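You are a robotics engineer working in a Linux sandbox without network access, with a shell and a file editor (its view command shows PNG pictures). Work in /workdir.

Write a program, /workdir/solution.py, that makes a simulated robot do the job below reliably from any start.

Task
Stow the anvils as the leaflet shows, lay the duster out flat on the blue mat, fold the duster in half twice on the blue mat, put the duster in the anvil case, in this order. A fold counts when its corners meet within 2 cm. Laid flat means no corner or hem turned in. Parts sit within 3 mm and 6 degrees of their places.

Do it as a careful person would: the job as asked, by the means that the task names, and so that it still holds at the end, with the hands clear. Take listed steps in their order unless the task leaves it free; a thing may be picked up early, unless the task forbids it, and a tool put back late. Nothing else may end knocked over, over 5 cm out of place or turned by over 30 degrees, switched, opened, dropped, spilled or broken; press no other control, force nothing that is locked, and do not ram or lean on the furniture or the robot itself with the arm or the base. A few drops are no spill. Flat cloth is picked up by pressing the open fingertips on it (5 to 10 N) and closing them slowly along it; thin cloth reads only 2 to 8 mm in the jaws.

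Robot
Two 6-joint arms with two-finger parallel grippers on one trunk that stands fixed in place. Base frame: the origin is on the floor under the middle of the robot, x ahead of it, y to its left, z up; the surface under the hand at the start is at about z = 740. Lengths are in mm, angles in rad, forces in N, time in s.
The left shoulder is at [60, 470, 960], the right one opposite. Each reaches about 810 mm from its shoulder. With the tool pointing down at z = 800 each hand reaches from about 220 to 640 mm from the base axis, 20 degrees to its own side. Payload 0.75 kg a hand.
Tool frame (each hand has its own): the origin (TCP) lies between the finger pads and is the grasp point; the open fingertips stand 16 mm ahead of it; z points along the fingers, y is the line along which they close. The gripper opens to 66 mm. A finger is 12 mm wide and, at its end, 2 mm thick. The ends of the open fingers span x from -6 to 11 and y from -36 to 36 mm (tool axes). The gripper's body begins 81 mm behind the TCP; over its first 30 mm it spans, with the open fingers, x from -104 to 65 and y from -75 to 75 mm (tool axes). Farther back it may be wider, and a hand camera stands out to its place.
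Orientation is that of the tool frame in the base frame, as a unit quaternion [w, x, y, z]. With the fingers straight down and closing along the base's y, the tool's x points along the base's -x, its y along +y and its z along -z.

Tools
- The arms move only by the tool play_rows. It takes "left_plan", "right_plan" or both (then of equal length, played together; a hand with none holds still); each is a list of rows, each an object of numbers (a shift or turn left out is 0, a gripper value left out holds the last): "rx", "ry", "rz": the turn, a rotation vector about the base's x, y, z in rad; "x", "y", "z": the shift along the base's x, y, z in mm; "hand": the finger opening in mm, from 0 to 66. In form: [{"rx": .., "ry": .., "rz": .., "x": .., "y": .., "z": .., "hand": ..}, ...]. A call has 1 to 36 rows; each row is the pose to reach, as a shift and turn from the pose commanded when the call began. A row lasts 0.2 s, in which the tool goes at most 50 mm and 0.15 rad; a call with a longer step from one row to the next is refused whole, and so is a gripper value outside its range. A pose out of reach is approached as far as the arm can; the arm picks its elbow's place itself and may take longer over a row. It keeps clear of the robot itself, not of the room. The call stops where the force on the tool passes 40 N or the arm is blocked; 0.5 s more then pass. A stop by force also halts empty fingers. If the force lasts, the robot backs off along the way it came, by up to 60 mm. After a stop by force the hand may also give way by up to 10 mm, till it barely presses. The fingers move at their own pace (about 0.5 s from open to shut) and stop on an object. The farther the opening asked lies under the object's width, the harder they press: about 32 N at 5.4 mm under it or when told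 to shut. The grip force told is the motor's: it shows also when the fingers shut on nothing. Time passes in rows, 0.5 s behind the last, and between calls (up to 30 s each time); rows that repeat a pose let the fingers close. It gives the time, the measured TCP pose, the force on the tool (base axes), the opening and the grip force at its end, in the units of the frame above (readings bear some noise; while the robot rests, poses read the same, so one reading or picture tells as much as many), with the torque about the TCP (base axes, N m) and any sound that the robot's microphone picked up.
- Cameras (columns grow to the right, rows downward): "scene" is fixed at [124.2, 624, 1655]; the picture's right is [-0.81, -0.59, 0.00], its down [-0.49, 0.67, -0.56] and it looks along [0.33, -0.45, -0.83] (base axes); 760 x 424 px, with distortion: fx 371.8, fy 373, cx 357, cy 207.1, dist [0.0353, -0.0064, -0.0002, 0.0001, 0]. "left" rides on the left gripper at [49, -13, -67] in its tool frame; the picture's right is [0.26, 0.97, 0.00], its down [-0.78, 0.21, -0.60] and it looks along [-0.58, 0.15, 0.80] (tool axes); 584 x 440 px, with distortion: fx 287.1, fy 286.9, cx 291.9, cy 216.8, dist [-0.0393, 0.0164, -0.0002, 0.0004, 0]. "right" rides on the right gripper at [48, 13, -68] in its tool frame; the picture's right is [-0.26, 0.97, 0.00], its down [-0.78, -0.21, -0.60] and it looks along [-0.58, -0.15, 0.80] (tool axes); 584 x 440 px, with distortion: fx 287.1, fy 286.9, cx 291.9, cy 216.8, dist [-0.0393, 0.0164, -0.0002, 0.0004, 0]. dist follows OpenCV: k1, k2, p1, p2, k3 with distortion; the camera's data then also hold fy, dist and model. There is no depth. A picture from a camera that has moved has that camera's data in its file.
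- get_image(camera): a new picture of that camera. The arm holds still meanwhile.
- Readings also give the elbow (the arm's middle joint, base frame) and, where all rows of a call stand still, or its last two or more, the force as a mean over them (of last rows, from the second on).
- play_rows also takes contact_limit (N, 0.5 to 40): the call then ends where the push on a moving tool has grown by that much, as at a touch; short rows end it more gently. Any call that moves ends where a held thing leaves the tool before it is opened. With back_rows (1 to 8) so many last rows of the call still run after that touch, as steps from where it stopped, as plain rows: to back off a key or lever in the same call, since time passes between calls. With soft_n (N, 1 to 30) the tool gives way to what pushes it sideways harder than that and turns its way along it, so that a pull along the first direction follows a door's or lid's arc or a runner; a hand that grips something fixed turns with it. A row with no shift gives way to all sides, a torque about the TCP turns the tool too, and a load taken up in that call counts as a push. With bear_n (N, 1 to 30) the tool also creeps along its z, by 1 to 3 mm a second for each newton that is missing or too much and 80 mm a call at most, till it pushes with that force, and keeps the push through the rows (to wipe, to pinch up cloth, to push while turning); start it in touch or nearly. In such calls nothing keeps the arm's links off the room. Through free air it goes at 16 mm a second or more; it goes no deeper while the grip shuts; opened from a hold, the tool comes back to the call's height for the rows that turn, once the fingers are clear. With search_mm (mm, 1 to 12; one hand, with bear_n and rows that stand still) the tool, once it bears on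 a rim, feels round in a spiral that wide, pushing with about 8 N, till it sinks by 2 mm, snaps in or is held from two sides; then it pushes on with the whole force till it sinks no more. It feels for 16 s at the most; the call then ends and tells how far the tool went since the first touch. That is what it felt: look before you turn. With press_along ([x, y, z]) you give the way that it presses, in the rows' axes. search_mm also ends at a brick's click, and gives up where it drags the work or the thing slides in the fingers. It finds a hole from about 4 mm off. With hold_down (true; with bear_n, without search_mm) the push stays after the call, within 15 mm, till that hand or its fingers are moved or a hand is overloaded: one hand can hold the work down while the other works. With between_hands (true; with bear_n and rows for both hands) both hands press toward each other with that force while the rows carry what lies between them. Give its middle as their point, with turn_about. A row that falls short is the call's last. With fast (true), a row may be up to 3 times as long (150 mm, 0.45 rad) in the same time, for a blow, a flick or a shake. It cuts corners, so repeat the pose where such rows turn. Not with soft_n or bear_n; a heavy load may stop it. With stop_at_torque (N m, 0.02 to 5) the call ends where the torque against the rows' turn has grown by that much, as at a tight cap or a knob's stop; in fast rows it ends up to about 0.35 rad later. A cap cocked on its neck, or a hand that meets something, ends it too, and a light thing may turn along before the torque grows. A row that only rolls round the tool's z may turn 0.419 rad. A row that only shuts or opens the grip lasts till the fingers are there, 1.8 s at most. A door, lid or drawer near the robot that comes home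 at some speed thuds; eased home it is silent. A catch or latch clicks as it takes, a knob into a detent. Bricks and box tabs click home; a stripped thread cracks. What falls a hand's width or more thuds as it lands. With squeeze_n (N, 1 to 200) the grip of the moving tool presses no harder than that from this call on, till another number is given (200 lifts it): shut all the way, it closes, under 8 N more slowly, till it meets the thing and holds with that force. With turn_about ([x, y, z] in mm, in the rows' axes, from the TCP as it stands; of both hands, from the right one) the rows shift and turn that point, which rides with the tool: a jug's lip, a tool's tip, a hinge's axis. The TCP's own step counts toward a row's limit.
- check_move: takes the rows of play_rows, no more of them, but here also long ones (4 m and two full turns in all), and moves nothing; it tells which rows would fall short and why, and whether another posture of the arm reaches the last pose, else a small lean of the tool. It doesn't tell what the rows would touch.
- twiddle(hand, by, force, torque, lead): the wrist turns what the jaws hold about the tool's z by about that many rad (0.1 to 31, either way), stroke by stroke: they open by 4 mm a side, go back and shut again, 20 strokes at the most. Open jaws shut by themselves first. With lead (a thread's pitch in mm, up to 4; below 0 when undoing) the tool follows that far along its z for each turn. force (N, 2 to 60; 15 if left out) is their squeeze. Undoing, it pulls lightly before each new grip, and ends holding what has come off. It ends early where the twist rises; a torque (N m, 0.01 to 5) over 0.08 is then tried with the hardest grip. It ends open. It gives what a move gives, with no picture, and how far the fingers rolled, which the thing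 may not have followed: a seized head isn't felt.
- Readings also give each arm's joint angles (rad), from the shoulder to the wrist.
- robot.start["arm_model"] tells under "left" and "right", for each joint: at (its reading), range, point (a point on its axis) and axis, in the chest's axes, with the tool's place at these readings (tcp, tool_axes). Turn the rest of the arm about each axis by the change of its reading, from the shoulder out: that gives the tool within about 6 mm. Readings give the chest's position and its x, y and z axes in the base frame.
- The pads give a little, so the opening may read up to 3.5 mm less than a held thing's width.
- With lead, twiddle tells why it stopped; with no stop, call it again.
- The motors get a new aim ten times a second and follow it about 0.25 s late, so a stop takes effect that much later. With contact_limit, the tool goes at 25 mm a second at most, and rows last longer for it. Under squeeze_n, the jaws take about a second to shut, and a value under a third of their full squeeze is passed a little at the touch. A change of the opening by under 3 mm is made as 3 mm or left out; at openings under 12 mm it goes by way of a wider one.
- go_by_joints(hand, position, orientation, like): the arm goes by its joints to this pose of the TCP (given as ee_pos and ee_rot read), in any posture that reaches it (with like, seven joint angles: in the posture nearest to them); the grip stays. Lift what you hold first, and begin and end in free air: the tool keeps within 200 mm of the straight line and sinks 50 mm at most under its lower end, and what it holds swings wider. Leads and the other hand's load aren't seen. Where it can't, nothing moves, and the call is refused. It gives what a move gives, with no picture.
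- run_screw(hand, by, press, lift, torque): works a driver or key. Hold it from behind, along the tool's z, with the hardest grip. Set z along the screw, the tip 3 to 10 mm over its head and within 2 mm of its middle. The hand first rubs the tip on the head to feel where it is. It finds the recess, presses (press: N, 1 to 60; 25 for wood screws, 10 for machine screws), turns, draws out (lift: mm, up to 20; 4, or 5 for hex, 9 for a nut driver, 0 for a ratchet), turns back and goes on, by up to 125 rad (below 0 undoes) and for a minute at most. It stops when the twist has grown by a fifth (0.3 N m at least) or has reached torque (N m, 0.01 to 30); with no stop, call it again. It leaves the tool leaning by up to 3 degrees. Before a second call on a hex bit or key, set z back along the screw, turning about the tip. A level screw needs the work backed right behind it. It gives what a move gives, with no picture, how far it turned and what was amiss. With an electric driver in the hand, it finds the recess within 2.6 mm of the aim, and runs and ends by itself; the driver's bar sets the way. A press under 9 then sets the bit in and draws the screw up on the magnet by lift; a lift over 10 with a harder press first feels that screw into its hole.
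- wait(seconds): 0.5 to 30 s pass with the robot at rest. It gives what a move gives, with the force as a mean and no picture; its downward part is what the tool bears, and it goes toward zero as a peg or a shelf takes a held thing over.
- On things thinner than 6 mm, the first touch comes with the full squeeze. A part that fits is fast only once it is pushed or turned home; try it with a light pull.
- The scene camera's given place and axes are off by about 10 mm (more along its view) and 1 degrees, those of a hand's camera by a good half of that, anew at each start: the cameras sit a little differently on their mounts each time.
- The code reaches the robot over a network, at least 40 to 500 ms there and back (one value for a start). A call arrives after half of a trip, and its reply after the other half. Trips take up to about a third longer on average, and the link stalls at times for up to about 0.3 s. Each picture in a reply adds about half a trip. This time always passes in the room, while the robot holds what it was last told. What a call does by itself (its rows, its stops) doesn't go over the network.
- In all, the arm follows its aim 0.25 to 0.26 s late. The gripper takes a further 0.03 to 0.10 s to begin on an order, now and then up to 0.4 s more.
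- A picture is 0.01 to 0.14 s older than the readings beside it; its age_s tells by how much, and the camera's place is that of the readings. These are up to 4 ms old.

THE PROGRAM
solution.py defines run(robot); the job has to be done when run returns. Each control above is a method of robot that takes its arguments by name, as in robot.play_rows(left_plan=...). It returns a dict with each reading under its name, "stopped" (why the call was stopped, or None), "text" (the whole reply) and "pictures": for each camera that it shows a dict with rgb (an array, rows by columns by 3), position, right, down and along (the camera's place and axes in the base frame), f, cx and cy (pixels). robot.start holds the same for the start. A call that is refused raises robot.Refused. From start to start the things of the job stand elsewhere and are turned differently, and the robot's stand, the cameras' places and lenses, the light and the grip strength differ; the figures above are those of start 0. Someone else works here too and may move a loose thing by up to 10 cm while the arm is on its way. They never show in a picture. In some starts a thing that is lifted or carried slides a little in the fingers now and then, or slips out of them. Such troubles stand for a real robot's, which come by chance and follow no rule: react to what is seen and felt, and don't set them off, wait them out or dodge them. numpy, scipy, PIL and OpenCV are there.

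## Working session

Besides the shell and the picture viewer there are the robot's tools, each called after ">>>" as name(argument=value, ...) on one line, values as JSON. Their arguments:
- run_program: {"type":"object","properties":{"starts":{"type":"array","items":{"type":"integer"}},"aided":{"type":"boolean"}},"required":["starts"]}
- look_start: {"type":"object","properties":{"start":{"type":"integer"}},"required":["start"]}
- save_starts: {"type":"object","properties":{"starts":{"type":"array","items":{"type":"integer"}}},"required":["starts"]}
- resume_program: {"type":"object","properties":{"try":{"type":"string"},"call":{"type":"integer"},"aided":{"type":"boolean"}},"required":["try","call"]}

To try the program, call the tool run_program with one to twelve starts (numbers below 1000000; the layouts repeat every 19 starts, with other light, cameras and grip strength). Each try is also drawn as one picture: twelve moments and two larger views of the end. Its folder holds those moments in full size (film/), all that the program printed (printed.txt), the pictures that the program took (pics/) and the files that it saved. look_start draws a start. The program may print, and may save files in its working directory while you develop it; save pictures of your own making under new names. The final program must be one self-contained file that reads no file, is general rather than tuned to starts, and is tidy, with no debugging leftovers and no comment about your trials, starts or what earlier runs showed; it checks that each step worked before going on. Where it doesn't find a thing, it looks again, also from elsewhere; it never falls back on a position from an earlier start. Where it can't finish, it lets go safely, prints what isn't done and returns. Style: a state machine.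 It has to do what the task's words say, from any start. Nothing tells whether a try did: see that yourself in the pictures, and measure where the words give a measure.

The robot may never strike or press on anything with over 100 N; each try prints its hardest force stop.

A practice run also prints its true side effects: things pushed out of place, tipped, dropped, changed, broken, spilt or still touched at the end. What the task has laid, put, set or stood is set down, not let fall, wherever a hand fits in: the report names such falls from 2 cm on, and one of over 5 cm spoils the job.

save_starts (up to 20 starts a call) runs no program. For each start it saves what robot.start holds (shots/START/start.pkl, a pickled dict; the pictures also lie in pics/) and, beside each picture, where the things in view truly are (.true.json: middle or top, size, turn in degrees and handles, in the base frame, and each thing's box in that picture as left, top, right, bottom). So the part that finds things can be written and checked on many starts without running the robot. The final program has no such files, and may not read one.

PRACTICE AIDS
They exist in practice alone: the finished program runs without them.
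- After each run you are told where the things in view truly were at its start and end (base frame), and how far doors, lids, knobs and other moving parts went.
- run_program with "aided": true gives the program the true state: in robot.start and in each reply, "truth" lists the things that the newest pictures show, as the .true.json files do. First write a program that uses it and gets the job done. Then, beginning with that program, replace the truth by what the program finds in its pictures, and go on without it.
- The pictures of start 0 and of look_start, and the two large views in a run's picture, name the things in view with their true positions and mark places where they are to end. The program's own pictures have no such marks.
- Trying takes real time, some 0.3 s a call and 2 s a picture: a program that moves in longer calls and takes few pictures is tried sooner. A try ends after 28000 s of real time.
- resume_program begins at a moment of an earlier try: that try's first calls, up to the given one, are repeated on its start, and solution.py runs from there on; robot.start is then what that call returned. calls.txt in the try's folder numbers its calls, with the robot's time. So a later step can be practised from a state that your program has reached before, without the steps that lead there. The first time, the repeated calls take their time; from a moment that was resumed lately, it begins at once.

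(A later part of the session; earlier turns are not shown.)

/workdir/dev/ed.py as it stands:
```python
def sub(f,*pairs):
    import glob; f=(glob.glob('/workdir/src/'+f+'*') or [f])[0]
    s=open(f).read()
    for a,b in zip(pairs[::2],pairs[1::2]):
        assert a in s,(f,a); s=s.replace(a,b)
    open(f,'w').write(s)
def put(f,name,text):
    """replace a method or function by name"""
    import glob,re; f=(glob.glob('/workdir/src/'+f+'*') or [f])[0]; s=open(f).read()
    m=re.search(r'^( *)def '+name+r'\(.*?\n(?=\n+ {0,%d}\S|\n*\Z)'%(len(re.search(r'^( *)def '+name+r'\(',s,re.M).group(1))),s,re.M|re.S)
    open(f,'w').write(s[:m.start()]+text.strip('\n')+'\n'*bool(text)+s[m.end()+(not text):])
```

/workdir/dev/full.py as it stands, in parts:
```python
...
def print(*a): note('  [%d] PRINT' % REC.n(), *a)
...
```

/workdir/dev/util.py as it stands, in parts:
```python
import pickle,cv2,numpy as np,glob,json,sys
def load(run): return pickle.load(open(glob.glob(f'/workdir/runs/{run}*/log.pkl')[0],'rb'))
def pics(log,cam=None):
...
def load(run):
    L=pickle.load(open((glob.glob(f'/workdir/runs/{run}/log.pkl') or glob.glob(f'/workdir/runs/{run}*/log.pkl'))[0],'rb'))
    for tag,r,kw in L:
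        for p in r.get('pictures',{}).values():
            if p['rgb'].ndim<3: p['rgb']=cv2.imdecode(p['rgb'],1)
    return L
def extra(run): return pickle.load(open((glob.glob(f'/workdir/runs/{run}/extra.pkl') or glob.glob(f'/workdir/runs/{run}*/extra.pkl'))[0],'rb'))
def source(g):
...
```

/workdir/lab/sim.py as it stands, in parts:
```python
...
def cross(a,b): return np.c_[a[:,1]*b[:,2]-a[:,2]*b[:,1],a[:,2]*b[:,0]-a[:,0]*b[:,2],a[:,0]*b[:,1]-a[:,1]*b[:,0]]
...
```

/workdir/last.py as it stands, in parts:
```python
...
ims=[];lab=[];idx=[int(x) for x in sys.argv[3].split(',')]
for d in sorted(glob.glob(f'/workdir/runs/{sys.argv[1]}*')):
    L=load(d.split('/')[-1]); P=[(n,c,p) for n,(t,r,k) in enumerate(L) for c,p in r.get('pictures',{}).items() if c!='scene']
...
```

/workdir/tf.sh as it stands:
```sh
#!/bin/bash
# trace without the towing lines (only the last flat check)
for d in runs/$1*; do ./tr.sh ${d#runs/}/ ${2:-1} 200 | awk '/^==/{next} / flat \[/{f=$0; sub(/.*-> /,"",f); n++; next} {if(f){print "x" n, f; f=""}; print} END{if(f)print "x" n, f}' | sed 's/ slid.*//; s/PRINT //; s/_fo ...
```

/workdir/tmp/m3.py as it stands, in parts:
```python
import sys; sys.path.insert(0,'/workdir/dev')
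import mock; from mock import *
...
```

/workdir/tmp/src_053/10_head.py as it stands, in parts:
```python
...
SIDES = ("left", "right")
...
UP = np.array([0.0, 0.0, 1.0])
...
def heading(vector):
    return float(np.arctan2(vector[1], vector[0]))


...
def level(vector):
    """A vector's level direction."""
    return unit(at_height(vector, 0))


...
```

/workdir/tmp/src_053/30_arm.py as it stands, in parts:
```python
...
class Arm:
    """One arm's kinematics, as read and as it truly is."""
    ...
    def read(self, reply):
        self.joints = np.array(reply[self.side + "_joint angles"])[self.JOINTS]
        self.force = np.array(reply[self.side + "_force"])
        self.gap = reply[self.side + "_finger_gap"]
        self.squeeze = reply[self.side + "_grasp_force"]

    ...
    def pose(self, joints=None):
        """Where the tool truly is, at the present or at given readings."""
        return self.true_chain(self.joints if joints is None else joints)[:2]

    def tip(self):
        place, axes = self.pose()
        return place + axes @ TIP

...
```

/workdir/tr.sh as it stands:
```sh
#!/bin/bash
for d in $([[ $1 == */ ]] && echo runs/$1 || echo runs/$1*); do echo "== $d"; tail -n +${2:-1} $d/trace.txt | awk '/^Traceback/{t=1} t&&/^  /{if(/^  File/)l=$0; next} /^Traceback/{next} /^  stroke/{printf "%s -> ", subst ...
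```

>>> run_program(starts=[3,22,41,10,29,16,35,7,26,13,32,2], aided=true)

```text
start 3: the program ran to its end; ended at 315 s after 168 calls; force stops 0; side effects: none; picture: runs/054_start3/film.png
truly, at the start (base frame, mm): flat anvil middle [303.0, 350.0, 760.0], turned -96.0 degrees; vee anvil middle [337.0, 555.0, 763.0], turned -157.0 degrees; ball anvil middle [510.0, 568.0, 765.0], turned 74.0 degrees; spot anvil middle [321.0, 433.0, 767.0], turned -15.0 degrees; duster middle [546.0, -207.0, 741.0], its own corners [[472.0, -396.0, 723.0], [729.0, -286.0, 742.0], [618.0, -25.0, 743.0], [361.0, -139.0, 741.0]], 100% lying open; blue mat top [485.0, 75.0, 742.0], turned -90.0 degrees; anvil case top [488.0, 395.0, 748.0], turned -90.0 degrees; anvil case middle [525.0, 395.0, 760.0], turned -90.0 degrees
truly, at the end (base frame, mm): flat anvil middle [303.0, 350.0, 760.0], turned -96.0 degrees; vee anvil middle [337.0, 555.0, 763.0], turned -157.0 degrees; ball anvil middle [510.0, 568.0, 765.0], turned 74.0 degrees; spot anvil middle [321.0, 433.0, 767.0], turned -15.0 degrees; duster middle [444.0, 36.0, 748.0], its own corners [[333.0, -20.0, 750.0], [549.0, -41.0, 744.0], [587.0, -32.0, 744.0], [346.0, -33.0, 762.0]], 49% lying open; blue mat top [485.0, 75.0, 742.0], turned -90.0 degrees; anvil case top [488.0, 395.0, 748.0], turned -90.0 degrees; anvil case middle [525.0, 395.0, 760.0], turned -90.0 degrees

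start 22: the program ran to its end; ended at 336 s after 199 calls; force stops 0; side effects: none; picture: runs/054_start22/film.png
truly, at the start (base frame, mm): flat anvil middle [303.0, 350.0, 760.0], turned -96.0 degrees; vee anvil middle [337.0, 555.0, 763.0], turned -157.0 degrees; ball anvil middle [510.0, 568.0, 765.0], turned 74.0 degrees; spot anvil middle [321.0, 433.0, 767.0], turned -15.0 degrees; duster middle [546.0, -207.0, 741.0], its own corners [[472.0, -396.0, 723.0], [729.0, -286.0, 742.0], [618.0, -25.0, 743.0], [361.0, -139.0, 741.0]], 100% lying open; blue mat top [485.0, 75.0, 742.0], turned -90.0 degrees; anvil case top [488.0, 395.0, 748.0], turned -90.0 degrees; anvil case middle [525.0, 395.0, 760.0], turned -90.0 degrees
truly, at the end (base frame, mm): flat anvil middle [303.0, 350.0, 760.0], turned -96.0 degrees; vee anvil middle [337.0, 555.0, 763.0], turned -157.0 degrees; ball anvil middle [510.0, 568.0, 765.0], turned 74.0 degrees; spot anvil middle [321.0, 433.0, 767.0], turned -15.0 degrees; duster middle [532.0, 44.0, 751.0], its own corners [[610.0, -7.0, 769.0], [552.0, -39.0, 744.0], [585.0, -25.0, 744.0], [597.0, -9.0, 771.0]], 27% lying open; blue mat top [485.0, 75.0, 742.0], turned -90.0 degrees; anvil case top [488.0, 395.0, 748.0], turned -90.0 degrees; anvil case middle [525.0, 395.0, 760.0], turned -90.0 degrees

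start 41: the program ran to its end; ended at 336 s after 179 calls; force stops 1, the hardest at 40 N; side effects: none; picture: runs/054_start41/film.png
truly, at the start (base frame, mm): flat anvil middle [303.0, 350.0, 760.0], turned -96.0 degrees; vee anvil middle [337.0, 555.0, 763.0], turned -157.0 degrees; ball anvil middle [510.0, 568.0, 765.0], turned 74.0 degrees; spot anvil middle [321.0, 433.0, 767.0], turned -15.0 degrees; duster middle [546.0, -207.0, 741.0], its own corners [[472.0, -396.0, 723.0], [729.0, -286.0, 742.0], [618.0, -25.0, 743.0], [361.0, -139.0, 741.0]], 100% lying open; blue mat top [485.0, 75.0, 742.0], turned -90.0 degrees; anvil case top [488.0, 395.0, 748.0], turned -90.0 degrees; anvil case middle [525.0, 395.0, 760.0], turned -90.0 degrees
truly, at the end (base frame, mm): flat anvil middle [303.0, 350.0, 760.0], turned -96.0 degrees; vee anvil middle [337.0, 555.0, 763.0], turned -157.0 degrees; ball anvil middle [510.0, 568.0, 765.0], turned 74.0 degrees; spot anvil middle [321.0, 433.0, 767.0], turned -15.0 degrees; duster middle [443.0, 36.0, 745.0], its own corners [[323.0, -21.0, 744.0], [556.0, -42.0, 745.0], [587.0, -30.0, 745.0], [345.0, -35.0, 744.0]], 51% lying open; blue mat top [485.0, 75.0, 742.0], turned -90.0 degrees; anvil case top [488.0, 395.0, 748.0], turned -90.0 degrees; anvil case middle [525.0, 395.0, 760.0], turned -90.0 degrees

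start 10: the program ran to its end; ended at 358 s after 196 calls; force stops 1, the hardest at 40 N; side effects: none; picture: runs/054_start10/film.png
truly, at the start (base frame, mm): flat anvil middle [314.0, 291.0, 760.0], turned 90.0 degrees; vee anvil middle [487.0, 513.0, 763.0], turned -97.0 degrees; ball anvil middle [331.0, 349.0, 765.0], turned -163.0 degrees; spot anvil middle [402.0, 444.0, 767.0], turned 95.0 degrees; duster middle [520.0, -275.0, 741.0], its own corners [[395.0, -440.0, 741.0], [674.0, -402.0, 742.0], [641.0, -121.0, 743.0], [362.0, -158.0, 743.0]], 100% lying open; blue mat top [485.0, -25.0, 742.0], turned -90.0 degrees; anvil case top [488.0, 295.0, 748.0], turned -90.0 degrees; anvil case middle [525.0, 295.0, 760.0], turned -90.0 degrees
truly, at the end (base frame, mm): flat anvil middle [314.0, 291.0, 760.0], turned 90.0 degrees; vee anvil middle [487.0, 513.0, 763.0], turned -97.0 degrees; ball anvil middle [331.0, 349.0, 765.0], turned -163.0 degrees; spot anvil middle [402.0, 444.0, 767.0], turned 95.0 degrees; duster middle [528.0, -58.0, 750.0], its own corners [[574.0, -122.0, 747.0], [578.0, -116.0, 744.0], [572.0, -144.0, 743.0], [596.0, -85.0, 767.0]], 28% lying open; blue mat top [485.0, -25.0, 742.0], turned -90.0 degrees; anvil case top [488.0, 295.0, 748.0], turned -90.0 degrees; anvil case middle [525.0, 295.0, 760.0], turned -90.0 degrees

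start 29: the program ran to its end; ended at 306 s after 162 calls; force stops 0; side effects: none; picture: runs/054_start29/film.png
truly, at the start (base frame, mm): flat anvil middle [314.0, 291.0, 760.0], turned 90.0 degrees; vee anvil middle [487.0, 513.0, 763.0], turned -97.0 degrees; ball anvil middle [331.0, 349.0, 765.0], turned -163.0 degrees; spot anvil middle [402.0, 443.0, 767.0], turned 95.0 degrees; duster middle [520.0, -276.0, 741.0], its own corners [[395.0, -440.0, 741.0], [674.0, -403.0, 742.0], [641.0, -121.0, 743.0], [362.0, -158.0, 743.0]], 100% lying open; blue mat top [485.0, -25.0, 742.0], turned -90.0 degrees; anvil case top [488.0, 295.0, 748.0], turned -90.0 degrees; anvil case middle [525.0, 295.0, 760.0], turned -90.0 degrees
truly, at the end (base frame, mm): flat anvil middle [314.0, 291.0, 760.0], turned 90.0 degrees; vee anvil middle [487.0, 513.0, 763.0], turned -97.0 degrees; ball anvil middle [331.0, 349.0, 765.0], turned -163.0 degrees; spot anvil middle [402.0, 443.0, 767.0], turned 95.0 degrees; duster middle [445.0, -63.0, 748.0], its own corners [[317.0, -127.0, 747.0], [560.0, -142.0, 744.0], [586.0, -126.0, 745.0], [325.0, -127.0, 743.0]], 48% lying open; blue mat top [485.0, -25.0, 742.0], turned -90.0 degrees; anvil case top [488.0, 295.0, 748.0], turned -90.0 degrees; anvil case middle [525.0, 295.0, 760.0], turned -90.0 degrees

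start 16: the program ran to its end; ended at 330 s after 197 calls; force stops 0; side effects: none; picture: runs/054_start16/film.png
truly, at the start (base frame, mm): flat anvil middle [348.0, 309.0, 760.0], turned -92.0 degrees; vee anvil middle [470.0, 465.0, 763.0], turned -107.0 degrees; ball anvil middle [310.0, 400.0, 765.0], turned -49.0 degrees; spot anvil middle [354.0, 219.0, 767.0], turned -111.0 degrees; duster middle [484.0, -308.0, 741.0], its own corners [[316.0, -428.0, 741.0], [594.0, -475.0, 741.0], [645.0, -196.0, 743.0], [368.0, -149.0, 743.0]], 100% lying open; blue mat top [485.0, -25.0, 742.0], turned -90.0 degrees; anvil case top [488.0, 295.0, 748.0], turned -90.0 degrees; anvil case middle [525.0, 295.0, 760.0], turned -90.0 degrees
truly, at the end (base frame, mm): duster middle [534.0, -53.0, 749.0], its own corners [[646.0, -83.0, 754.0], [555.0, -133.0, 743.0], [594.0, -113.0, 743.0], [593.0, -106.0, 764.0]], 29% lying open; blue mat top [485.0, -25.0, 742.0], turned -90.0 degrees; anvil case top [488.0, 295.0, 748.0], turned -90.0 degrees; anvil case middle [525.0, 295.0, 760.0], turned -90.0 degrees

start 35: the program ran to its end; ended at 379 s after 208 calls; force stops 0; side effects: none; picture: runs/054_start35/film.png
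truly, at the start (base frame, mm): flat anvil middle [348.0, 309.0, 760.0], turned -92.0 degrees; vee anvil middle [470.0, 465.0, 763.0], turned -107.0 degrees; ball anvil middle [310.0, 400.0, 765.0], turned -49.0 degrees; spot anvil middle [354.0, 219.0, 767.0], turned -111.0 degrees; duster middle [484.0, -308.0, 741.0], its own corners [[316.0, -428.0, 741.0], [594.0, -475.0, 741.0], [645.0, -196.0, 743.0], [368.0, -149.0, 743.0]], 100% lying open; blue mat top [485.0, -25.0, 742.0], turned -90.0 degrees; anvil case top [488.0, 295.0, 748.0], turned -90.0 degrees; anvil case middle [525.0, 295.0, 760.0], turned -90.0 degrees
truly, at the end (base frame, mm): flat anvil middle [348.0, 309.0, 760.0], turned -92.0 degrees; vee anvil middle [470.0, 465.0, 763.0], turned -107.0 degrees; ball anvil middle [310.0, 400.0, 765.0], turned -49.0 degrees; spot anvil middle [354.0, 219.0, 767.0], turned -111.0 degrees; duster middle [555.0, -46.0, 749.0], its own corners [[622.0, -85.0, 759.0], [578.0, -123.0, 745.0], [595.0, -120.0, 743.0], [626.0, -90.0, 761.0]], 27% lying open; blue mat top [485.0, -25.0, 742.0], turned -90.0 degrees; anvil case top [488.0, 295.0, 748.0], turned -90.0 degrees; anvil case middle [525.0, 295.0, 760.0], turned -90.0 degrees

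start 7: the program ran to its end; ended at 437 s after 217 calls; force stops 0; side effects: none; picture: runs/054_start7/film.png
truly, at the start (base frame, mm): flat anvil middle [291.0, 264.0, 760.0], turned -109.0 degrees; vee anvil middle [445.0, 455.0, 763.0], turned -130.0 degrees; ball anvil middle [340.0, 328.0, 765.0], turned 49.0 degrees; spot anvil middle [307.0, 194.0, 767.0], turned -101.0 degrees; duster middle [468.0, -336.0, 740.0], its own corners [[348.0, -487.0, 708.0], [625.0, -459.0, 742.0], [584.0, -179.0, 743.0], [306.0, -224.0, 743.0]], 100% lying open; blue mat top [485.0, -25.0, 742.0], turned -90.0 degrees; anvil case top [488.0, 295.0, 748.0], turned -90.0 degrees; anvil case middle [525.0, 295.0, 760.0], turned -90.0 degrees; red terminal nut middle [620.0, 645.0, 751.0], turned 90.0 degrees; brass test panel middle [697.0, 630.0, 810.0], turned -90.0 degrees; end cap middle [560.0, 680.0, 749.0], turned 90.0 degrees
truly, at the end (base frame, mm): vee anvil middle [445.0, 455.0, 763.0], turned -130.0 degrees; spot anvil middle [307.0, 194.0, 767.0], turned -101.0 degrees; duster middle [450.0, -55.0, 747.0], its own corners [[383.0, -140.0, 771.0], [572.0, -120.0, 744.0], [588.0, -101.0, 745.0], [361.0, -128.0, 761.0]], 45% lying open; blue mat top [485.0, -25.0, 742.0], turned -90.0 degrees; anvil case top [488.0, 295.0, 748.0], turned -90.0 degrees; anvil case middle [525.0, 295.0, 760.0], turned -90.0 degrees

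start 26: the program ran to its end; ended at 450 s after 245 calls; force stops 0; side effects: none; picture: runs/054_start26/film.png
truly, at the start (base frame, mm): flat anvil middle [291.0, 264.0, 760.0], turned -109.0 degrees; vee anvil middle [445.0, 455.0, 763.0], turned -130.0 degrees; ball anvil middle [340.0, 328.0, 765.0], turned 49.0 degrees; spot anvil middle [307.0, 194.0, 767.0], turned -101.0 degrees; duster middle [468.0, -336.0, 740.0], its own corners [[348.0, -487.0, 708.0], [625.0, -459.0, 742.0], [584.0, -179.0, 743.0], [306.0, -224.0, 743.0]], 100% lying open; blue mat top [485.0, -25.0, 742.0], turned -90.0 degrees; anvil case top [488.0, 295.0, 748.0], turned -90.0 degrees; anvil case middle [525.0, 295.0, 760.0], turned -90.0 degrees
truly, at the end (base frame, mm): flat anvil middle [291.0, 264.0, 760.0], turned -109.0 degrees; vee anvil middle [445.0, 455.0, 763.0], turned -130.0 degrees; ball anvil middle [340.0, 328.0, 765.0], turned 49.0 degrees; spot anvil middle [307.0, 194.0, 767.0], turned -101.0 degrees; duster middle [537.0, -39.0, 752.0], its own corners [[572.0, -103.0, 763.0], [567.0, -125.0, 743.0], [597.0, -82.0, 744.0], [579.0, -82.0, 770.0]], 23% lying open; blue mat top [485.0, -25.0, 742.0], turned -90.0 degrees; anvil case top [488.0, 295.0, 748.0], turned -90.0 degrees; anvil case middle [525.0, 295.0, 760.0], turned -90.0 degrees

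start 13: the program ran to its end; ended at 449 s after 222 calls; force stops 0; side effects: none; picture: runs/054_start13/film.png
truly, at the start (base frame, mm): flat anvil middle [312.0, 223.0, 760.0], turned -93.0 degrees; vee anvil middle [310.0, 330.0, 763.0], turned 54.0 degrees; ball anvil middle [324.0, 406.0, 765.0], turned -50.0 degrees; spot anvil middle [292.0, 152.0, 767.0], turned -79.0 degrees; duster middle [540.0, -427.0, 734.0], its own corners [[354.0, -520.0, 733.0], [618.0, -519.0, 637.0], [718.0, -351.0, 741.0], [452.0, -257.0, 745.0]], 88% lying open; blue mat top [485.0, -75.0, 742.0], turned -90.0 degrees; anvil case top [488.0, 245.0, 748.0], turned -90.0 degrees; anvil case middle [525.0, 245.0, 760.0], turned -90.0 degrees
truly, at the end (base frame, mm): flat anvil middle [312.0, 223.0, 760.0], turned -93.0 degrees; vee anvil middle [310.0, 330.0, 763.0], turned 54.0 degrees; ball anvil middle [324.0, 406.0, 765.0], turned -50.0 degrees; spot anvil middle [292.0, 152.0, 767.0], turned -79.0 degrees; duster middle [537.0, -52.0, 749.0], its own corners [[651.0, -83.0, 750.0], [564.0, -140.0, 744.0], [587.0, -117.0, 745.0], [595.0, -95.0, 765.0]], 29% lying open; blue mat top [485.0, -75.0, 742.0], turned -90.0 degrees; anvil case top [488.0, 245.0, 748.0], turned -90.0 degrees; anvil case middle [525.0, 245.0, 760.0], turned -90.0 degrees

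start 32: the program ran to its end; ended at 412 s after 220 calls; force stops 0; side effects: none; picture: runs/054_start32/film.png
truly, at the start (base frame, mm): flat anvil middle [312.0, 223.0, 760.0], turned -93.0 degrees; vee anvil middle [311.0, 330.0, 763.0], turned 54.0 degrees; ball anvil middle [324.0, 406.0, 765.0], turned -50.0 degrees; spot anvil middle [292.0, 152.0, 767.0], turned -79.0 degrees; duster middle [540.0, -428.0, 734.0], its own corners [[354.0, -520.0, 733.0], [618.0, -519.0, 637.0], [718.0, -352.0, 741.0], [452.0, -257.0, 745.0]], 88% lying open; blue mat top [485.0, -75.0, 742.0], turned -90.0 degrees; anvil case top [488.0, 245.0, 748.0], turned -90.0 degrees; anvil case middle [525.0, 245.0, 760.0], turned -90.0 degrees
truly, at the end (base frame, mm): flat anvil middle [312.0, 223.0, 760.0], turned -93.0 degrees; vee anvil middle [311.0, 330.0, 763.0], turned 54.0 degrees; ball anvil middle [324.0, 406.0, 765.0], turned -50.0 degrees; spot anvil middle [292.0, 152.0, 767.0], turned -79.0 degrees; duster middle [437.0, -58.0, 747.0], its own corners [[358.0, -105.0, 772.0], [532.0, -144.0, 743.0], [585.0, -112.0, 745.0], [332.0, -134.0, 746.0]], 49% lying open; blue mat top [485.0, -75.0, 742.0], turned -90.0 degrees; anvil case top [488.0, 245.0, 748.0], turned -90.0 degrees; anvil case middle [525.0, 245.0, 760.0], turned -90.0 degrees

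start 2: the program ran to its end; ended at 489 s after 229 calls; force stops 0; side effects: none; picture: runs/054_start2/film.png
truly, at the start (base frame, mm): flat anvil middle [375.0, 476.0, 760.0], turned 47.0 degrees; vee anvil middle [310.0, 388.0, 763.0], turned 111.0 degrees; ball anvil middle [336.0, 327.0, 765.0], turned -102.0 degrees; spot anvil middle [309.0, 252.0, 767.0], turned 49.0 degrees; duster middle [557.0, -354.0, 739.0], its own corners [[395.0, -478.0, 727.0], [673.0, -474.0, 687.0], [713.0, -237.0, 741.0], [434.0, -202.0, 743.0]], 98% lying open; blue mat top [485.0, -25.0, 742.0], turned -90.0 degrees; anvil case top [488.0, 295.0, 748.0], turned -90.0 degrees; anvil case middle [525.0, 295.0, 760.0], turned -90.0 degrees
truly, at the end (base frame, mm): flat anvil middle [375.0, 476.0, 760.0], turned 47.0 degrees; vee anvil middle [310.0, 388.0, 763.0], turned 111.0 degrees; ball anvil middle [336.0, 327.0, 765.0], turned -102.0 degrees; spot anvil middle [309.0, 252.0, 767.0], turned 49.0 degrees; duster middle [548.0, -39.0, 750.0], its own corners [[666.0, -62.0, 747.0], [572.0, -128.0, 744.0], [593.0, -107.0, 745.0], [620.0, -63.0, 748.0]], 29% lying open; blue mat top [485.0, -25.0, 742.0], turned -90.0 degrees; anvil case top [488.0, 295.0, 748.0], turned -90.0 degrees; anvil case middle [525.0, 295.0, 760.0], turned -90.0 degrees
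```

```bash
cd /workdir; ./tf.sh 054 1 150 | grep -v "^x"; cat > dev/tri.py <<'E'
import sys; sys.path.insert(0,'/workdir/dev')
from util import *
source(globals()); rows=[]
for d in sorted(glob.glob(f'/workdir/runs/{sys.argv[1]}*')):
    r=d.split('/')[-1]; L=pickle.load(open(d+'/log.pkl','rb')); X=extra(r)
    for i,t in enumerate(X.get('trials',[])):
        a=Arm('right',L[0][1],X[t['n0']]['state'][20:40]); T0,T1,R=t['T0'],t['T1'],t['R']
        def at(k): a.read(L[k][1]); return a.tip()[0]+a.gap/2-t['point'][0], a.force[2]
        S=np.array([at(k) for k in range(t['n1']-5,t['n1'])]); I=lambda v:' '.join('%.0f'%x for x in v)
        ok='BOTH' if T1[3,2]>754 and T1[0,2]>754 else 'top' if T1[0,2]>754 else 'none'
        rows.append((tuple(t['t'].values()),i,f"{r[9:]}.{i} {ok} D-A {I((T0[0]-T0[3]))} P-A {I((t['point']-T0[3])[:2])} in {I(S[1:,0])} F {I(S[[0,-1],1])} g{t['gap']:.1f} D {I(T1[0]-R)}"+(f" A {I(T1[3]-R)}" if ok=='BOTH' else '')+f" dC {I((T1[1]-T0[1])[:2])}"))
last=None
for k,i,s in sorted(rows):
    if k!=last: print('==',k); last=k
    print(s.replace('-0 ','0 '))
E
python dev/tri.py 054
```

```text
layout 10
74 first 38.6 D-A [-0 16] C-B [-0 25] 
 hitch stopped in row 3 (right hand): the force on the tool passed its limit at 40 N (the readings are from after the stop); the commanded pose is now
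 hitch stopped in row 3 (right hand): the held thing left the tool; the commanded pose is now the measured one
 hitch stopped in row 3 (right hand): the held thing left the tool; the commanded pose is now the measured one
 [159] Hitch in fold_twice: the duster has moved
159 let_go check_first
159 first 36.1 D-A [40 -33] C-B [3 28] 
 [163] play_rows ['left hand out of reach,approached as far as the arm can: row 15 (row 15: the arm would meet the other arm; short by 11.0 mm and 0.0
 [163] Hitch in fold_twice: a move fell short
163 let_go check_first
163 first 36.2 D-A [40 -33] C-B [3 28] 
 flip 3.2 4.2 DA-R [9 -37 -8] [-1 -6 -2]
 flip 3.2 4.2 DA-R [7 -38 -10] [-1 -5 -1] CB-R [12 -35] [6 -64]
191 second 18.9 [535 -67] 5  [-22 -37] [-18 -31] [-24 -59] t27 MAX 68 
layout 13
 EMPTY 90 right
101 first 38.1 D-A [-5 -9] C-B [-4 -6] 
 hitch stopped in row 3 (right hand): the held thing left the tool; the commanded pose is now the measured one
 [189] Hitch in fold_twice: the duster has moved
189 let_go check_first
191 first 33.8 D-A [-5 -7] C-B [-22 -23] 
 flip 3.6 9.0 DA-R [-3 -16 1] [-2 -12 -0]
 flip 3.6 9.2 DA-R [-3 -16 -2] [-2 -12 -2] CB-R [-16 -63] [6 -39]
218 second 20.2 [560 -60] 6  [56 12] [-31 -45] [-8 -22] t34 MAX 104 
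layout 16
85 first 37.8 D-A [-21 13] C-B [-20 -5] 
 hitch stopped in row 3 (right hand): the held thing left the tool; the commanded pose is now the measured one
 hitch stopped in row 3 (right hand): the held thing left the tool; the commanded pose is now the measured one
 hitch stopped in row 3 (right hand): the held thing left the tool; the commanded pose is now the measured one
 [166] Hitch in fold_twice: the arms are in each other's way
166 let_go check_first
166 first 36.1 D-A [-7 21] C-B [-39 -19] 
 flip 3.2 2.2 DA-R [-0 -12 -1] [-8 -16 -12]
 flip 3.2 2.2 DA-R [-0 -12 0] [-11 -16 -4] CB-R [-7 -48] [32 -28]
193 second 20.3 [560 -64] 7  [53 23] [-38 -27] [1 -7] t33 MAX 104 
layout 2
 EMPTY 88 right
105 first 38.0 D-A [-3 -8] C-B [-2 -7] 
 hitch stopped in row 3 (right hand): the held thing left the tool; the commanded pose is now the measured one
 [195] Hitch in fold_twice: the duster has moved
195 let_go check_first
197 first 32.3 D-A [-3 -28] C-B [-20 -20] 
 flip 3.2 2.3 DA-R [5 -16 33] [-2 5 20]
 flip 3.2 2.3 DA-R [-5 -23 29] [-8 -1 20] CB-R [-34 -51] [-14 -31]
224 second 19.7 [564 -46] 6  [46 1] [-48 -65] [-27 -44] t33 MAX 115 
layout 3
75 first 37.2 D-A [-13 4] C-B [-12 -6] 
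 [165] Hitch in fold_twice: the duster has moved
165 let_go check_first
167 first 35.3 D-A [-8 -2] C-B [-34 -15] 
 flip 2.3 3.6 DA-R [-2 -25 4] [-1 -19 0]
 flip 2.3 3.6 DA-R [-4 -24 -4] [0 -17 -5] CB-R [-20 -51] [12 -36]
195 second 20.0 [542 39] 2  [13 2] [-45 -30] [-12 -16] t33 MAX 71 
layout 7
104 first 37.9 D-A [-16 -2] C-B [-14 -30] 
 hitch stopped in row 3 (right hand): the held thing left the tool; the commanded pose is now the measured one
 [191] Hitch in fold_twice: the duster has moved
191 let_go check_first
192 first 35.0 D-A [-16 -16] C-B [-27 -40] 
 [206] Hitch in fold_twice: stopped in row 3 (right hand): the held thing left the tool; the commanded pose is now the measured one
206 let_go check_first
211 first 35.2 D-A [-17 -13] C-B [-27 -40] 
 flip 2.2 2.9 DA-R [3 -27 1] [2 -10 6]
 flip 2.2 2.9 DA-R [0 -28 2] [-1 -11 7] CB-R [-7 -54] [23 -11]
241 second 17.8 [548 -54] 5  [-7 -21] [-12 -43] [18 -0] t47 MAX 52 
layout 10
68 first 38.6 D-A [-11 4] C-B [-10 -3] 
 [155] Hitch in fold_twice: the duster has moved
 [156] CLOSE {'arms': 2}
155 let_go check_first
 [157] CLOSE {'arms': 5}
156 first 33.6 D-A [-8 -0] C-B [-26 -16] 
 [159] Hitch in fold_twice: the arms are in each other's way
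159 let_go check_first
159 first 33.7 D-A [-8 -0] C-B [-26 -16] 
 [161] Hitch in fold_twice: the arms are in each other's way
 [161] Stopped: the arms are in each other's way.
layout 3
 EMPTY 64 left
75 first 39.4 D-A [-20 18] C-B [-19 2] 
 [161] Hitch in fold_twice: the arms are in each other's way
161 let_go check_first
162 first 35.0 D-A [-13 13] C-B [-38 -9] 
 [165] Hitch in fold_twice: the arms are in each other's way
165 let_go check_first
165 first 35.1 D-A [-13 13] C-B [-38 -9] 
 [167] Hitch in fold_twice: the arms are in each other's way
 [167] Stopped: the arms are in each other's way.
layout 13
 EMPTY 84 right
95 first 38.3 D-A [-26 12] C-B [-24 -12] 
 [183] Hitch in fold_twice: the duster has moved
 [184] CLOSE {'arms': 5}
183 let_go check_first
 [185] CLOSE {'arms': 6}
184 first 35.3 D-A [42 14] C-B [-50 -29] 
 [197] Hitch in fold_twice: stopped in row 3 (right hand): the held thing left the tool; the commanded pose is now the measured one
 [200] CLOSE {'arms': 5}
 [201] CLOSE {'arms': 4}
 [202] CLOSE {'arms': 7}
197 let_go check_first
202 first 35.5 D-A [39 20] C-B [-53 -32] 
 [217] Hitch in fold_twice: stopped in row 3 (right hand): the held thing left the tool; the commanded pose is now the measured one
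 [217] Stopped: stopped in row 3 (right hand): the held thing left the tool; the commanded pose is now the measured one.
layout 16
 EMPTY 78 left
89 first 40.6 D-A [-14 22] C-B [-15 -1] 
 hitch stopped in row 2 (right hand): the held thing left the tool; the commanded pose is now the measured one
 [174] Hitch in fold_twice: the duster has moved
174 let_go check_first
175 first 33.8 D-A [0 9] C-B [-18 -3] 
 flip 2.6 3.0 DA-R [2 -12 -1] [3 -15 0]
 flip 2.6 3.0 DA-R [-1 -12 -1] [-0 -15 1] CB-R [-38 -49] [-21 -46]
204 second 20.0 [574 -57] 14  [-4 5] [-48 -33] [-31 -30] t32 MAX 60 
layout 3
91 first 38.4 D-A [-12 15] C-B [-12 0] 
 hitch stopped in row 3 (right hand): the force on the tool passed its limit at 40 N (the readings are from after the stop); the commanded pose is now
 hitch stopped in row 3 (right hand): the held thing left the tool; the commanded pose is now the measured one
 [148] Hitch in fold_twice: stopped in row 1 (right hand): the held thing left the tool; the commanded pose is now the measured one
148 let_go check_first
151 first 37.5 D-A [-6 11] C-B [-31 -12] 
 [164] Hitch in fold_twice: stopped in row 3 (left hand): the held thing left the tool; the commanded pose is now the measured one
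164 let_go check_first
169 first 37.4 D-A [-22 14] C-B [-31 -12] 
 [178] Hitch in fold_twice: the duster has moved
 [178] Stopped: the duster has moved.
layout 7
115 first 38.0 D-A [-8 -9] C-B [-7 -13] 
 hitch stopped in row 3 (right hand): the held thing left the tool; the commanded pose is now the measured one
 [201] Hitch in fold_twice: the duster has moved
201 let_go check_first
203 first 32.0 D-A [22 -12] C-B [-16 -19] 
 [209] Hitch in fold_twice: the duster has moved
 [210] CLOSE {'arms': 1}
209 let_go check_first
 [211] CLOSE {'arms': 3}
210 first 32.1 D-A [22 -12] C-B [-16 -19] 
 [216] Hitch in fold_twice: the duster has moved
 [216] Stopped: the duster has moved.Traceback (most recent call last):
  File "/workdir/dev/tri.py", line 9, in <module>
    S=np.array([at(k) for k in range(t['n1']-5,t['n1'])]); I=lambda v:' '.join('%.0f'%x for x in v)
                ~~^^^
  File "/workdir/dev/tri.py", line 8, in at
    def at(k): a.read(L[k][1]); return a.tip()[0]+a.gap/2-t['point'][0], a.force[2]
               ~~~~~~^^^^^^^^^
  File "<string>", line 676, in read
KeyError: 'right_joint angles'
```

```bash
cd /workdir && python - <<'E'
import sys; sys.path.insert(0,'dev')
from ed import *
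sub('dev/tri.py',"for k in range(t['n1']-5,t['n1'])]","for k in range(max(t['n0']+1,t['n1']-5),t['n1'])]")
E
python dev/tri.py 054
```

```text
== (0, 1.3, 35)
10.0 none D-A 0 16 1 P-A 129 29 in 1 0 1 -2 F 7 8 g2.2 D -57 -57 -32 dC 5 5
32.0 top D-A -26 12 0 P-A 13 35 in 4 3 0 -6 F 6 11 g2.6 D -1 -2 2 dC -8 -6
13.1 BOTH D-A -2 -7 1 P-A 34 14 in 3 1 2 -3 F 8 8 g8.2 D 0 -23 4 A -3 -18 -4 dC -3 -1
22.1 BOTH D-A -2 4 0 P-A 34 27 in 2 2 2 -4 F 8 5 g3.4 D -4 -25 -3 A -3 -29 -4 dC 0 0
29.1 BOTH D-A -5 2 0 P-A 33 26 in 4 3 -3 -3 F 6 8 g7.7 D -5 -28 -2 A -4 -30 -5 dC -8 -6
41.1 BOTH D-A -16 13 0 P-A 20 21 in 0 0 -2 -1 F 8 8 g5.9 D 0 -7 0 A 2 -16 -4 dC -1 -1
7.1 BOTH D-A -9 -12 14 P-A 28 15 in 3 1 0 -2 F 7 10 g3.8 D -7 -33 11 A -1 -14 -4 dC 0 0
2.2 BOTH D-A -9 -10 -5 P-A 27 23 in 3 1 2 -2 F 7 8 g7.5 D 3 -27 6 A 1 -14 13 dC -2 -1
26.3 BOTH D-A -2 -4 7 P-A 32 45 in 2 2 0 -3 F 7 11 g3.7 D -4 -53 10 A -11 -42 9 dC 0 0
16.4 none D-A -5 9 7 P-A 31 40 in 0 1 1 1 F 4 10 g17.6 D -31 -32 -33 dC 0 0
3.4 BOTH D-A -1 16 0 P-A 37 43 in -1 2 2 -2 F 7 9 g3.1 D -9 -28 -8 A 16 -43 -2 dC 0 0
35.5 BOTH D-A 0 15 2 P-A 24 38 in 1 0 1 -1 F 7 11 g3.0 D -3 -24 4 A -3 -32 -5 dC 0 0
== (0, 2.0, 47)
13.0 BOTH D-A -5 -9 2 P-A 43 16 in 2 1 -1 -2 F 7 11 g8.4 D 1 -22 3 A 0 -16 -5 dC -3 -3
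22.0 BOTH D-A -13 4 0 P-A 38 28 in 1 1 2 -2 F 8 11 g8.4 D -4 -25 -6 A 1 -29 -8 dC -6 -3
29.0 BOTH D-A -11 4 1 P-A 38 29 in 2 7 1 -8 F 9 10 g3.6 D -4 -23 -4 A -4 -29 -5 dC -9 -7
41.0 BOTH D-A -12 15 0 P-A 36 23 in 1 2 0 -5 F 7 9 g2.7 D 0 -9 4 A -2 -18 -3 dC -8 -7
7.0 BOTH D-A -8 -9 1 P-A 41 17 in 3 1 0 -3 F 8 14 g5.0 D -4 -22 9 A -1 -16 -6 dC -7 -6
2.1 BOTH D-A 2 -8 6 P-A 43 26 in 1 2 1 -2 F 4 14 g30.7 D -13 -33 -20 A -21 -23 -24 dC 0 0
10.2 BOTH D-A 70 -33 0 P-A 51 19 in 1 0 2 -2 F 12 8 g2.8 D 19 -52 -9 A -2 -15 18 dC 0 0
32.2 top D-A 1 33 28 P-A 45 38 in 0 -2 2 -1 F 9 12 g8.9 D -6 -7 29 dC 0 0
16.3 BOTH D-A -6 18 -2 P-A 40 42 in 0 5 -1 -7 F 9 13 g3.8 D -2 -25 -1 A -7 -34 -9 dC -2 -1
3.3 BOTH D-A 5 11 0 P-A 52 35 in 1 2 0 -5 F 10 9 g4.5 D -4 -24 -4 A -15 -35 -7 dC -3 -1
35.4 BOTH D-A -19 12 8 P-A 28 26 in -1 -2 -5 3 F 10 10 g3.3 D -3 -16 0 A -8 -30 -3 dC 0 0
26.5 BOTH D-A -18 -2 8 P-A 38 43 in 1 3 2 -7 F 8 13 g3.3 D -6 -46 2 A 2 -34 7 dC -7 -5
== (0, 2.5, 35)
2.0 BOTH D-A -3 -8 2 P-A 34 18 in 2 1 -7 -1 F 8 11 g2.9 D -2 -30 2 A -3 -15 5 dC -15 -12
10.1 none D-A 75 -26 2 P-A 39 26 in 2 -2 -4 -11 F 4 17 g7.5 D 53 -54 -37 dC 0 0
32.1 BOTH D-A -11 32 11 P-A 24 34 in -1 -1 2 -5 F 11 9 g3.2 D -2 -8 17 A -11 -33 6 dC -5 -3
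13.2 BOTH D-A 0 -5 3 P-A 37 15 in -1 0 3 -1 F 8 11 g4.8 D -3 -22 4 A -2 -20 6 dC -2 -1
22.2 BOTH D-A -5 2 0 P-A 35 25 in -1 2 -3 0 F 7 10 g3.1 D -4 -23 -1 A -3 -22 -9 dC 0 0
29.2 BOTH D-A -2 2 0 P-A 36 28 in -1 2 -1 -4 F 7 9 g3.5 D -4 -27 -1 A -3 -28 -4 dC 0 0
41.2 BOTH D-A -3 10 0 P-A 26 21 in 2 -2 -5 -6 F 4 15 g3.9 D -1 -14 -1 A 0 -19 -5 dC -9 -3
7.2 BOTH D-A -5 -21 8 P-A 36 11 in 1 1 1 2 F 4 16 g17.5 D -4 -36 16 A -12 -20 -2 dC 0 0
35.3 none D-A -9 10 9 P-A 27 23 in 0 -2 F 5 14 g29.7 D -23 -16 -31 dC 0 0
26.4 top D-A 3 -9 7 P-A 46 43 in -1 0 1 -3 F 4 16 g20.5 D -6 -49 1 dC 0 0
16.5 none D-A -7 15 1 P-A 34 44 in 1 -1 0 F 4 16 g18.9 D -25 -32 -39 dC -1 -1
3.5 BOTH D-A -16 6 -26 P-A 19 38 in 1 2 1 -2 F 8 9 g3.5 D -9 -39 10 A -13 -50 12 dC 0 0
== (1, 1.3, 35)
16.0 top D-A -21 13 0 P-A 18 40 in 3 3 -1 -4 F 6 10 g2.6 D -3 -24 1 dC -6 -4
3.0 top D-A -20 18 0 P-A 20 42 in 0 1 0 -3 F 6 10 g2.4 D -8 -22 -1 dC -3 -2
35.1 BOTH D-A -3 15 0 P-A 27 19 in 0 0 0 -3 F 8 12 g5.9 D -2 -5 -2 A -5 -15 -6 dC -1 0
26.2 BOTH D-A -12 -1 9 P-A 25 36 in 2 2 -1 -6 F 6 12 g2.9 D 6 -43 23 A -10 -30 13 dC 0 1
2.3 BOTH D-A -9 -11 -10 P-A 30 20 in 2 3 -2 -5 F 6 12 g3.5 D -5 -34 19 A 1 -16 22 dC 0 0
10.4 BOTH D-A 55 -29 -8 P-A 48 23 in 2 2 -2 -6 F 7 12 g3.5 D 15 -49 -7 A -5 -20 20 dC 0 0
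32.4 BOTH D-A 20 7 32 P-A 46 39 in 2 2 0 -2 F 9 11 g3.6 D 7 -20 5 A -31 -33 4 dC 0 0
13.5 BOTH D-A 2 3 -8 P-A 33 25 in 2 1 0 -2 F 6 11 g3.4 D -8 -39 3 A -9 -31 -3 dC 0 0
22.5 BOTH D-A -8 1 0 P-A 34 32 in 0 1 0 -2 F 8 7 g3.1 D -11 -36 -1 A -10 -33 -2 dC -11 -4
29.5 BOTH D-A 2 0 -5 P-A 41 35 in 2 2 -2 -2 F 7 11 g4.5 D -7 -39 2 A -5 -41 13 dC 0 0
7.5 BOTH D-A -6 -16 8 P-A 37 31 in 4 4 0 -5 F 8 13 g4.0 D 10 -45 14 A -1 -34 11 dC -1 0
== (1, 2.0, 47)
35.0 BOTH D-A -14 22 0 P-A 33 24 in -3 -2 -2 5 F 10 11 g7.3 D -2 1 -1 A -3 -16 -2 dC -3 -2
26.1 BOTH D-A -11 7 8 P-A 36 31 in -1 6 0 -2 F 7 12 g3.3 D 1 -43 17 A -13 -24 16 dC -4 -2
16.2 BOTH D-A -18 22 -1 P-A 29 37 in 0 2 1 -7 F 6 10 g2.6 D 0 -25 12 A -4 -25 23 dC -3 -2
3.2 BOTH D-A -1 15 1 P-A 51 37 in 1 2 0 -6 F 8 9 g3.5 D -3 -22 -2 A -17 -39 0 dC -5 -4
10.3 none D-A 50 -37 -8 P-A 61 16 in 1 1 1 -1 F 3 11 g32.0 D 6 -54 -34 dC 0 0
32.3 BOTH D-A -7 27 33 P-A 47 39 in -2 2 1 -4 F 9 10 g3.6 D -2 -14 34 A -26 -33 14 dC -8 -6
13.4 BOTH D-A -1 2 -8 P-A 37 18 in -1 0 1 -4 F 11 10 g3.6 D -2 -18 1 A -3 -21 10 dC -7 -9
22.4 BOTH D-A -9 2 0 P-A 41 29 in -1 -2 4 -5 F 7 8 g2.5 D -12 -26 6 A -8 -27 4 dC -5 -2
29.4 BOTH D-A -5 3 0 P-A 46 31 in 0 4 2 -9 F 6 10 g3.0 D -6 -31 -2 A -7 -36 8 dC 0 0
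7.4 BOTH D-A -2 -15 4 P-A 43 29 in 1 2 0 -3 F 7 12 g3.1 D -16 -37 31 A -7 -31 20 dC 0 -1
2.5 BOTH D-A -2 -19 3 P-A 41 22 in 1 0 1 -3 F 8 9 g3.2 D -3 -44 26 A -1 -14 28 dC 0 0
== (1, 2.5, 35)
26.0 BOTH D-A -16 -2 0 P-A 22 24 in 2 4 -2 -4 F 8 6 g2.9 D -6 -18 7 A -7 -19 -8 dC -5 -5
16.1 top D-A -5 16 0 P-A 34 41 in 0 0 -1 -3 F 4 14 g17.6 D 2 -22 13 dC -2 -1
3.1 BOTH D-A -3 19 4 P-A 40 42 in -2 1 1 -3 F 8 9 g6.3 D -5 -21 4 A -26 -30 3 dC -7 -4
35.2 BOTH D-A -11 10 0 P-A 20 20 in -3 -5 10 3 F 10 9 g5.6 D -3 -9 2 A 1 -19 -9 dC 0 0
13.3 BOTH D-A -2 -3 0 P-A 35 16 in 1 2 -1 0 F 4 14 g18.7 D -12 -21 -3 A -10 -25 -1 dC -4 -3
22.3 BOTH D-A -5 3 0 P-A 31 26 in -2 -1 0 1 F 7 9 g2.9 D -17 -17 3 A -6 -24 -1 dC -1 -1
29.3 BOTH D-A -2 1 0 P-A 30 29 in -3 -3 4 -2 F 6 9 g3.4 D -13 -25 -2 A -4 -31 -2 dC 0 0
7.3 BOTH D-A -3 -15 4 P-A 33 18 in 0 2 -3 -3 F 8 9 g3.1 D -14 -37 22 A -9 -25 15 dC -1 0
2.4 BOTH D-A -11 -19 -4 P-A 26 17 in -1 -2 3 0 F 6 10 g7.2 D 5 -32 33 A 0 -16 23 dC 0 0
10.5 none D-A 44 -29 -3 P-A 53 23 in 0 -1 -7 F 4 19 g19.0 D 11 -56 -30 dC 0 0
32.5 BOTH D-A 42 17 18 P-A 49 40 in -3 -5 9 3 F 8 9 g4.8 D 7 -22 5 A -33 -29 5 dC -5 -3
```

```bash
cd /workdir && cat > dev/f1.py <<'E'
import sys; sys.path.insert(0,'/workdir/dev')
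from util import *
source(globals()); rows=[]; I=lambda v:' '.join('%.0f'%x for x in v).replace('-0','0')
for run in sys.argv[1:]:
  for d in sorted(glob.glob(f'/workdir/runs/{run}*')):
    r=d.split('/')[-1]; L=pickle.load(open(d+'/log.pkl','rb')); X=extra(r)
    ks=[k for k in X if str(k).startswith('truth:check_first_fold')]
    if not ks: continue
    n1=int(ks[0].split('@')[1]); T1=X[ks[0]][1]
    kf=[k for k in X if str(k).startswith('truth:check_flat')][-1]; n0=int(kf.split('@')[1]); T=X[kf][1]
    out=[]
    for side in SIDES:
        ns=[n for n in range(n0,n1) if side+'_plan' in L[n][2] and L[n][2][side+'_plan'][-1].get('hand')==0]
        n=ns[-1]; m=max(k for k in X if isinstance(k,int) and k<=n); st=X[m]['state']; a=Arm(side,X.get('start',L[0][1]),st[:20] if side=='left' else st[20:40])
        N,F=(T[0]+T[3])/2,(T[1]+T[2])/2; al=level(F-N); ac=np.cross(UP,al)
        def tip(k):
            a.read(L[k][1]); p=a.tip(); ax=a.pose()[1]; return (p-N)@ac,min((p-N)@al,(F-p)@al),a.force[2],ax[2,1]*36,np.degrees(heading(ax[:,1])-heading(ac)),a.gap,(p-N)@al>140
        o,c=tip(n-1),tip(n); out.append((o[-1],f"{side[0]}{len(ns)} y{o[0]:.0f}>{c[0]:.0f} in{o[1]:.0f} F{o[2]:.0f} dz{o[3]:.1f} a{o[4]:.0f} g{c[5]:.1f}"))
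    out.sort(); rows.append((out[0][1][0],(T1[0]-T1[3])[0],f"{r[1:3]}_{r[9:]} N {out[0][1]} F {out[1][1]} | {I((T1[0]-T1[3])[:2])}, {I((T1[1]-T1[2])[:2])}"))
for r in sorted(rows): print(r[2].replace('-0>','0>').replace('-0 ','0 '))
E
python dev/f1.py 052 053 054
```

```text
Traceback (most recent call last):
  File "/workdir/dev/f1.py", line 18, in <module>
    o,c=tip(n-1),tip(n); out.append((o[-1],f"{side[0]}{len(ns)} y{o[0]:.0f}>{c[0]:.0f} in{o[1]:.0f} F{o[2]:.0f} dz{o[3]:.1f} a{o[4]:.0f} g{c[5]:.1f}"))
        ~~~^^^^^
  File "/workdir/dev/f1.py", line 17, in tip
    a.read(L[k][1]); p=a.tip(); ax=a.pose()[1]; return (p-N)@ac,min((p-N)@al,(F-p)@al),a.force[2],ax[2,1]*36,np.degrees(heading(ax[:,1])-heading(ac)),a.gap,(p-N)@al>140
    ~~~~~~^^^^^^^^^
  File "<string>", line 676, in read
KeyError: 'left_joint angles'
```

```bash
cd /workdir && sed -i "s/        n=ns\[-1\]; m=/        ns=[n for n in ns if L[n-1][1].get(side+'_finger_gap',0)>20]; n=ns[-1]; m=/" dev/f1.py && python dev/f1.py 052 053 054
```

```text
54_32 N l1 y-4>-5 in18 F9 dz-0.1 a0 g2.2 F r2 y-1>-5 in15 F11 dz0.2 a0 g1.9 | -26 12, -24 -12
54_16 N l1 y-3>-4 in18 F8 dz-0.1 a0 g1.9 F r1 y-1>-2 in16 F10 dz-0.0 a0 g2.6 | -21 13, -20 -5
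54_26 N l1 y-4>-4 in19 F8 dz-0.1 a0 g2.2 F r1 y-3>-2 in15 F9 dz-0.0 a0 g6.2 | -16 -2, -14 -30
53_16 N l1 y0>-2 in20 F9 dz-0.2 a0 g2.9 F r1 y3>0 in16 F10 dz0.1 a0 g4.2 | -16 12, -16 -5
52_8 N l1 y0>0 in19 F9 dz-0.3 a-7 g2.8 F r1 y0>-2 in18 F9 dz-0.2 a0 g2.8 | -15 -2, -9 -5
53_10 N l1 y-2>-3 in18 F8 dz-0.2 a0 g3.5 F r1 y1>-2 in15 F8 dz0.1 a0 g3.0 | -14 5, -13 -3
54_35 N l2 y-4>-6 in15 F12 dz-0.2 a0 g2.3 F r1 y-3>-2 in15 F8 dz0.0 a0 g4.3 | -14 22, -15 -1
53_9 N l1 y1>0 in17 F8 dz0.1 a-1 g2.2 F r1 y2>1 in15 F8 dz0.1 a0 g4.8 | -11 -5, -9 -22
54_29 N l1 y-3>-5 in19 F8 dz-0.1 a0 g2.3 F r1 y-2>-1 in15 F9 dz-0.0 a0 g2.0 | -11 4, -10 -3
54_7 N l1 y-4>-6 in18 F9 dz-0.1 a0 g3.4 F r1 y-2>0 in14 F9 dz-0.0 a0 g2.0 | -8 -9, -7 -13
53_13 N l1 y-2>-2 in17 F8 dz-0.2 a0 g2.1 F r1 y-2>-1 in16 F9 dz-0.2 a0 g2.1 | -8 -9, -7 -15
52_15 N l1 y-1>0 in20 F8 dz-0.0 a0 g5.1 F r1 y0>1 in15 F8 dz-0.0 a0 g1.8 | -8 -9, -6 -18
53_7 N l1 y2>0 in17 F10 dz0.2 a0 g2.3 F r1 y0>2 in14 F9 dz0.0 a0 g2.3 | -6 -8, -5 -5
52_1 N l1 y1>0 in17 F8 dz-0.1 a0 g2.3 F r1 y1>-2 in15 F10 dz0.1 a0 g2.7 | -5 -11, -2 -1
53_4 N l1 y1>-1 in19 F8 dz0.2 a-1 g2.2 F r1 y-1>2 in18 F8 dz-0.3 a0 g2.1 | -5 -8, -4 -3
54_13 N l1 y-4>-2 in19 F11 dz-0.1 a0 g3.1 F r2 y-3>-3 in15 F12 dz0.0 a0 g2.5 | -5 -9, -4 -6
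52_39 N l1 y1>0 in19 F9 dz-0.0 a-1 g2.1 F r1 y0>0 in16 F8 dz-0.2 a0 g2.0 | -5 -9, -3 -6
53_12 N l1 y-1>1 in19 F10 dz-0.4 a-1 g3.7 F r1 y-1>-2 in16 F10 dz0.1 a0 g2.9 | -4 -8, -3 -4
52_18 N l1 y1>-2 in19 F9 dz0.4 a0 g7.0 F r1 y2>0 in15 F9 dz0.1 a0 g2.9 | -3 -9, -1 0
53_6 N l1 y2>1 in17 F8 dz0.2 a0 g2.7 F r1 y0>0 in16 F9 dz-0.1 a0 g2.4 | -3 -8, -2 -4
52_4 N l1 y-1>1 in18 F10 dz-0.2 a0 g7.0 F r1 y1>1 in15 F8 dz-0.1 a0 g2.1 | -3 -12, -2 -2
54_2 N l1 y1>-1 in19 F11 dz0.2 a-1 g3.5 F r3 y-2>-5 in15 F14 dz0.2 a-1 g4.1 | -3 -8, -2 -7
53_2 N l1 y1>-1 in19 F10 dz0.0 a0 g3.2 F r1 y0>-3 in14 F10 dz0.1 a0 g3.5 | -3 -7, -3 -4
52_7 N l1 y0>2 in18 F9 dz-0.0 a0 g2.7 F r1 y1>1 in15 F8 dz0.0 a0 g2.5 | -2 -10, -1 -7
54_10 N l1 y-6>-5 in18 F8 dz-0.3 a-1 g2.8 F r2 y-5>-9 in13 F12 dz0.1 a-1 g3.5 | 0 16, 0 25
54_3 N r1 y-1>2 in18 F11 dz-0.2 a0 g2.1 F l2 y-4>-4 in16 F11 dz-0.1 a-1 g8.8 | -20 18, -19 2
54_22 N r1 y-2>0 in18 F8 dz-0.1 a0 g2.1 F l1 y-3>-5 in14 F8 dz-0.0 a0 g2.3 | -13 4, -12 -6
54_41 N r1 y-2>0 in19 F8 dz-0.1 a0 g7.4 F l1 y-3>-5 in16 F12 dz0.1 a0 g8.2 | -12 15, -12 0
53_3 N r1 y3>3 in18 F8 dz0.2 a0 g2.1 F l1 y-1>0 in15 F9 dz-0.2 a0 g1.8 | -4 -9, -2 -3
53_0 N r1 y4>6 in19 F9 dz0.3 a0 g2.3 F l1 y0>-2 in14 F8 dz-0.1 a0 g2.0 | -4 -10, -1 0
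53_11 N r1 y2>2 in18 F9 dz0.2 a0 g2.2 F l1 y-2>-3 in17 F9 dz-0.2 a-1 g2.2 | -3 -12, -2 -3
```

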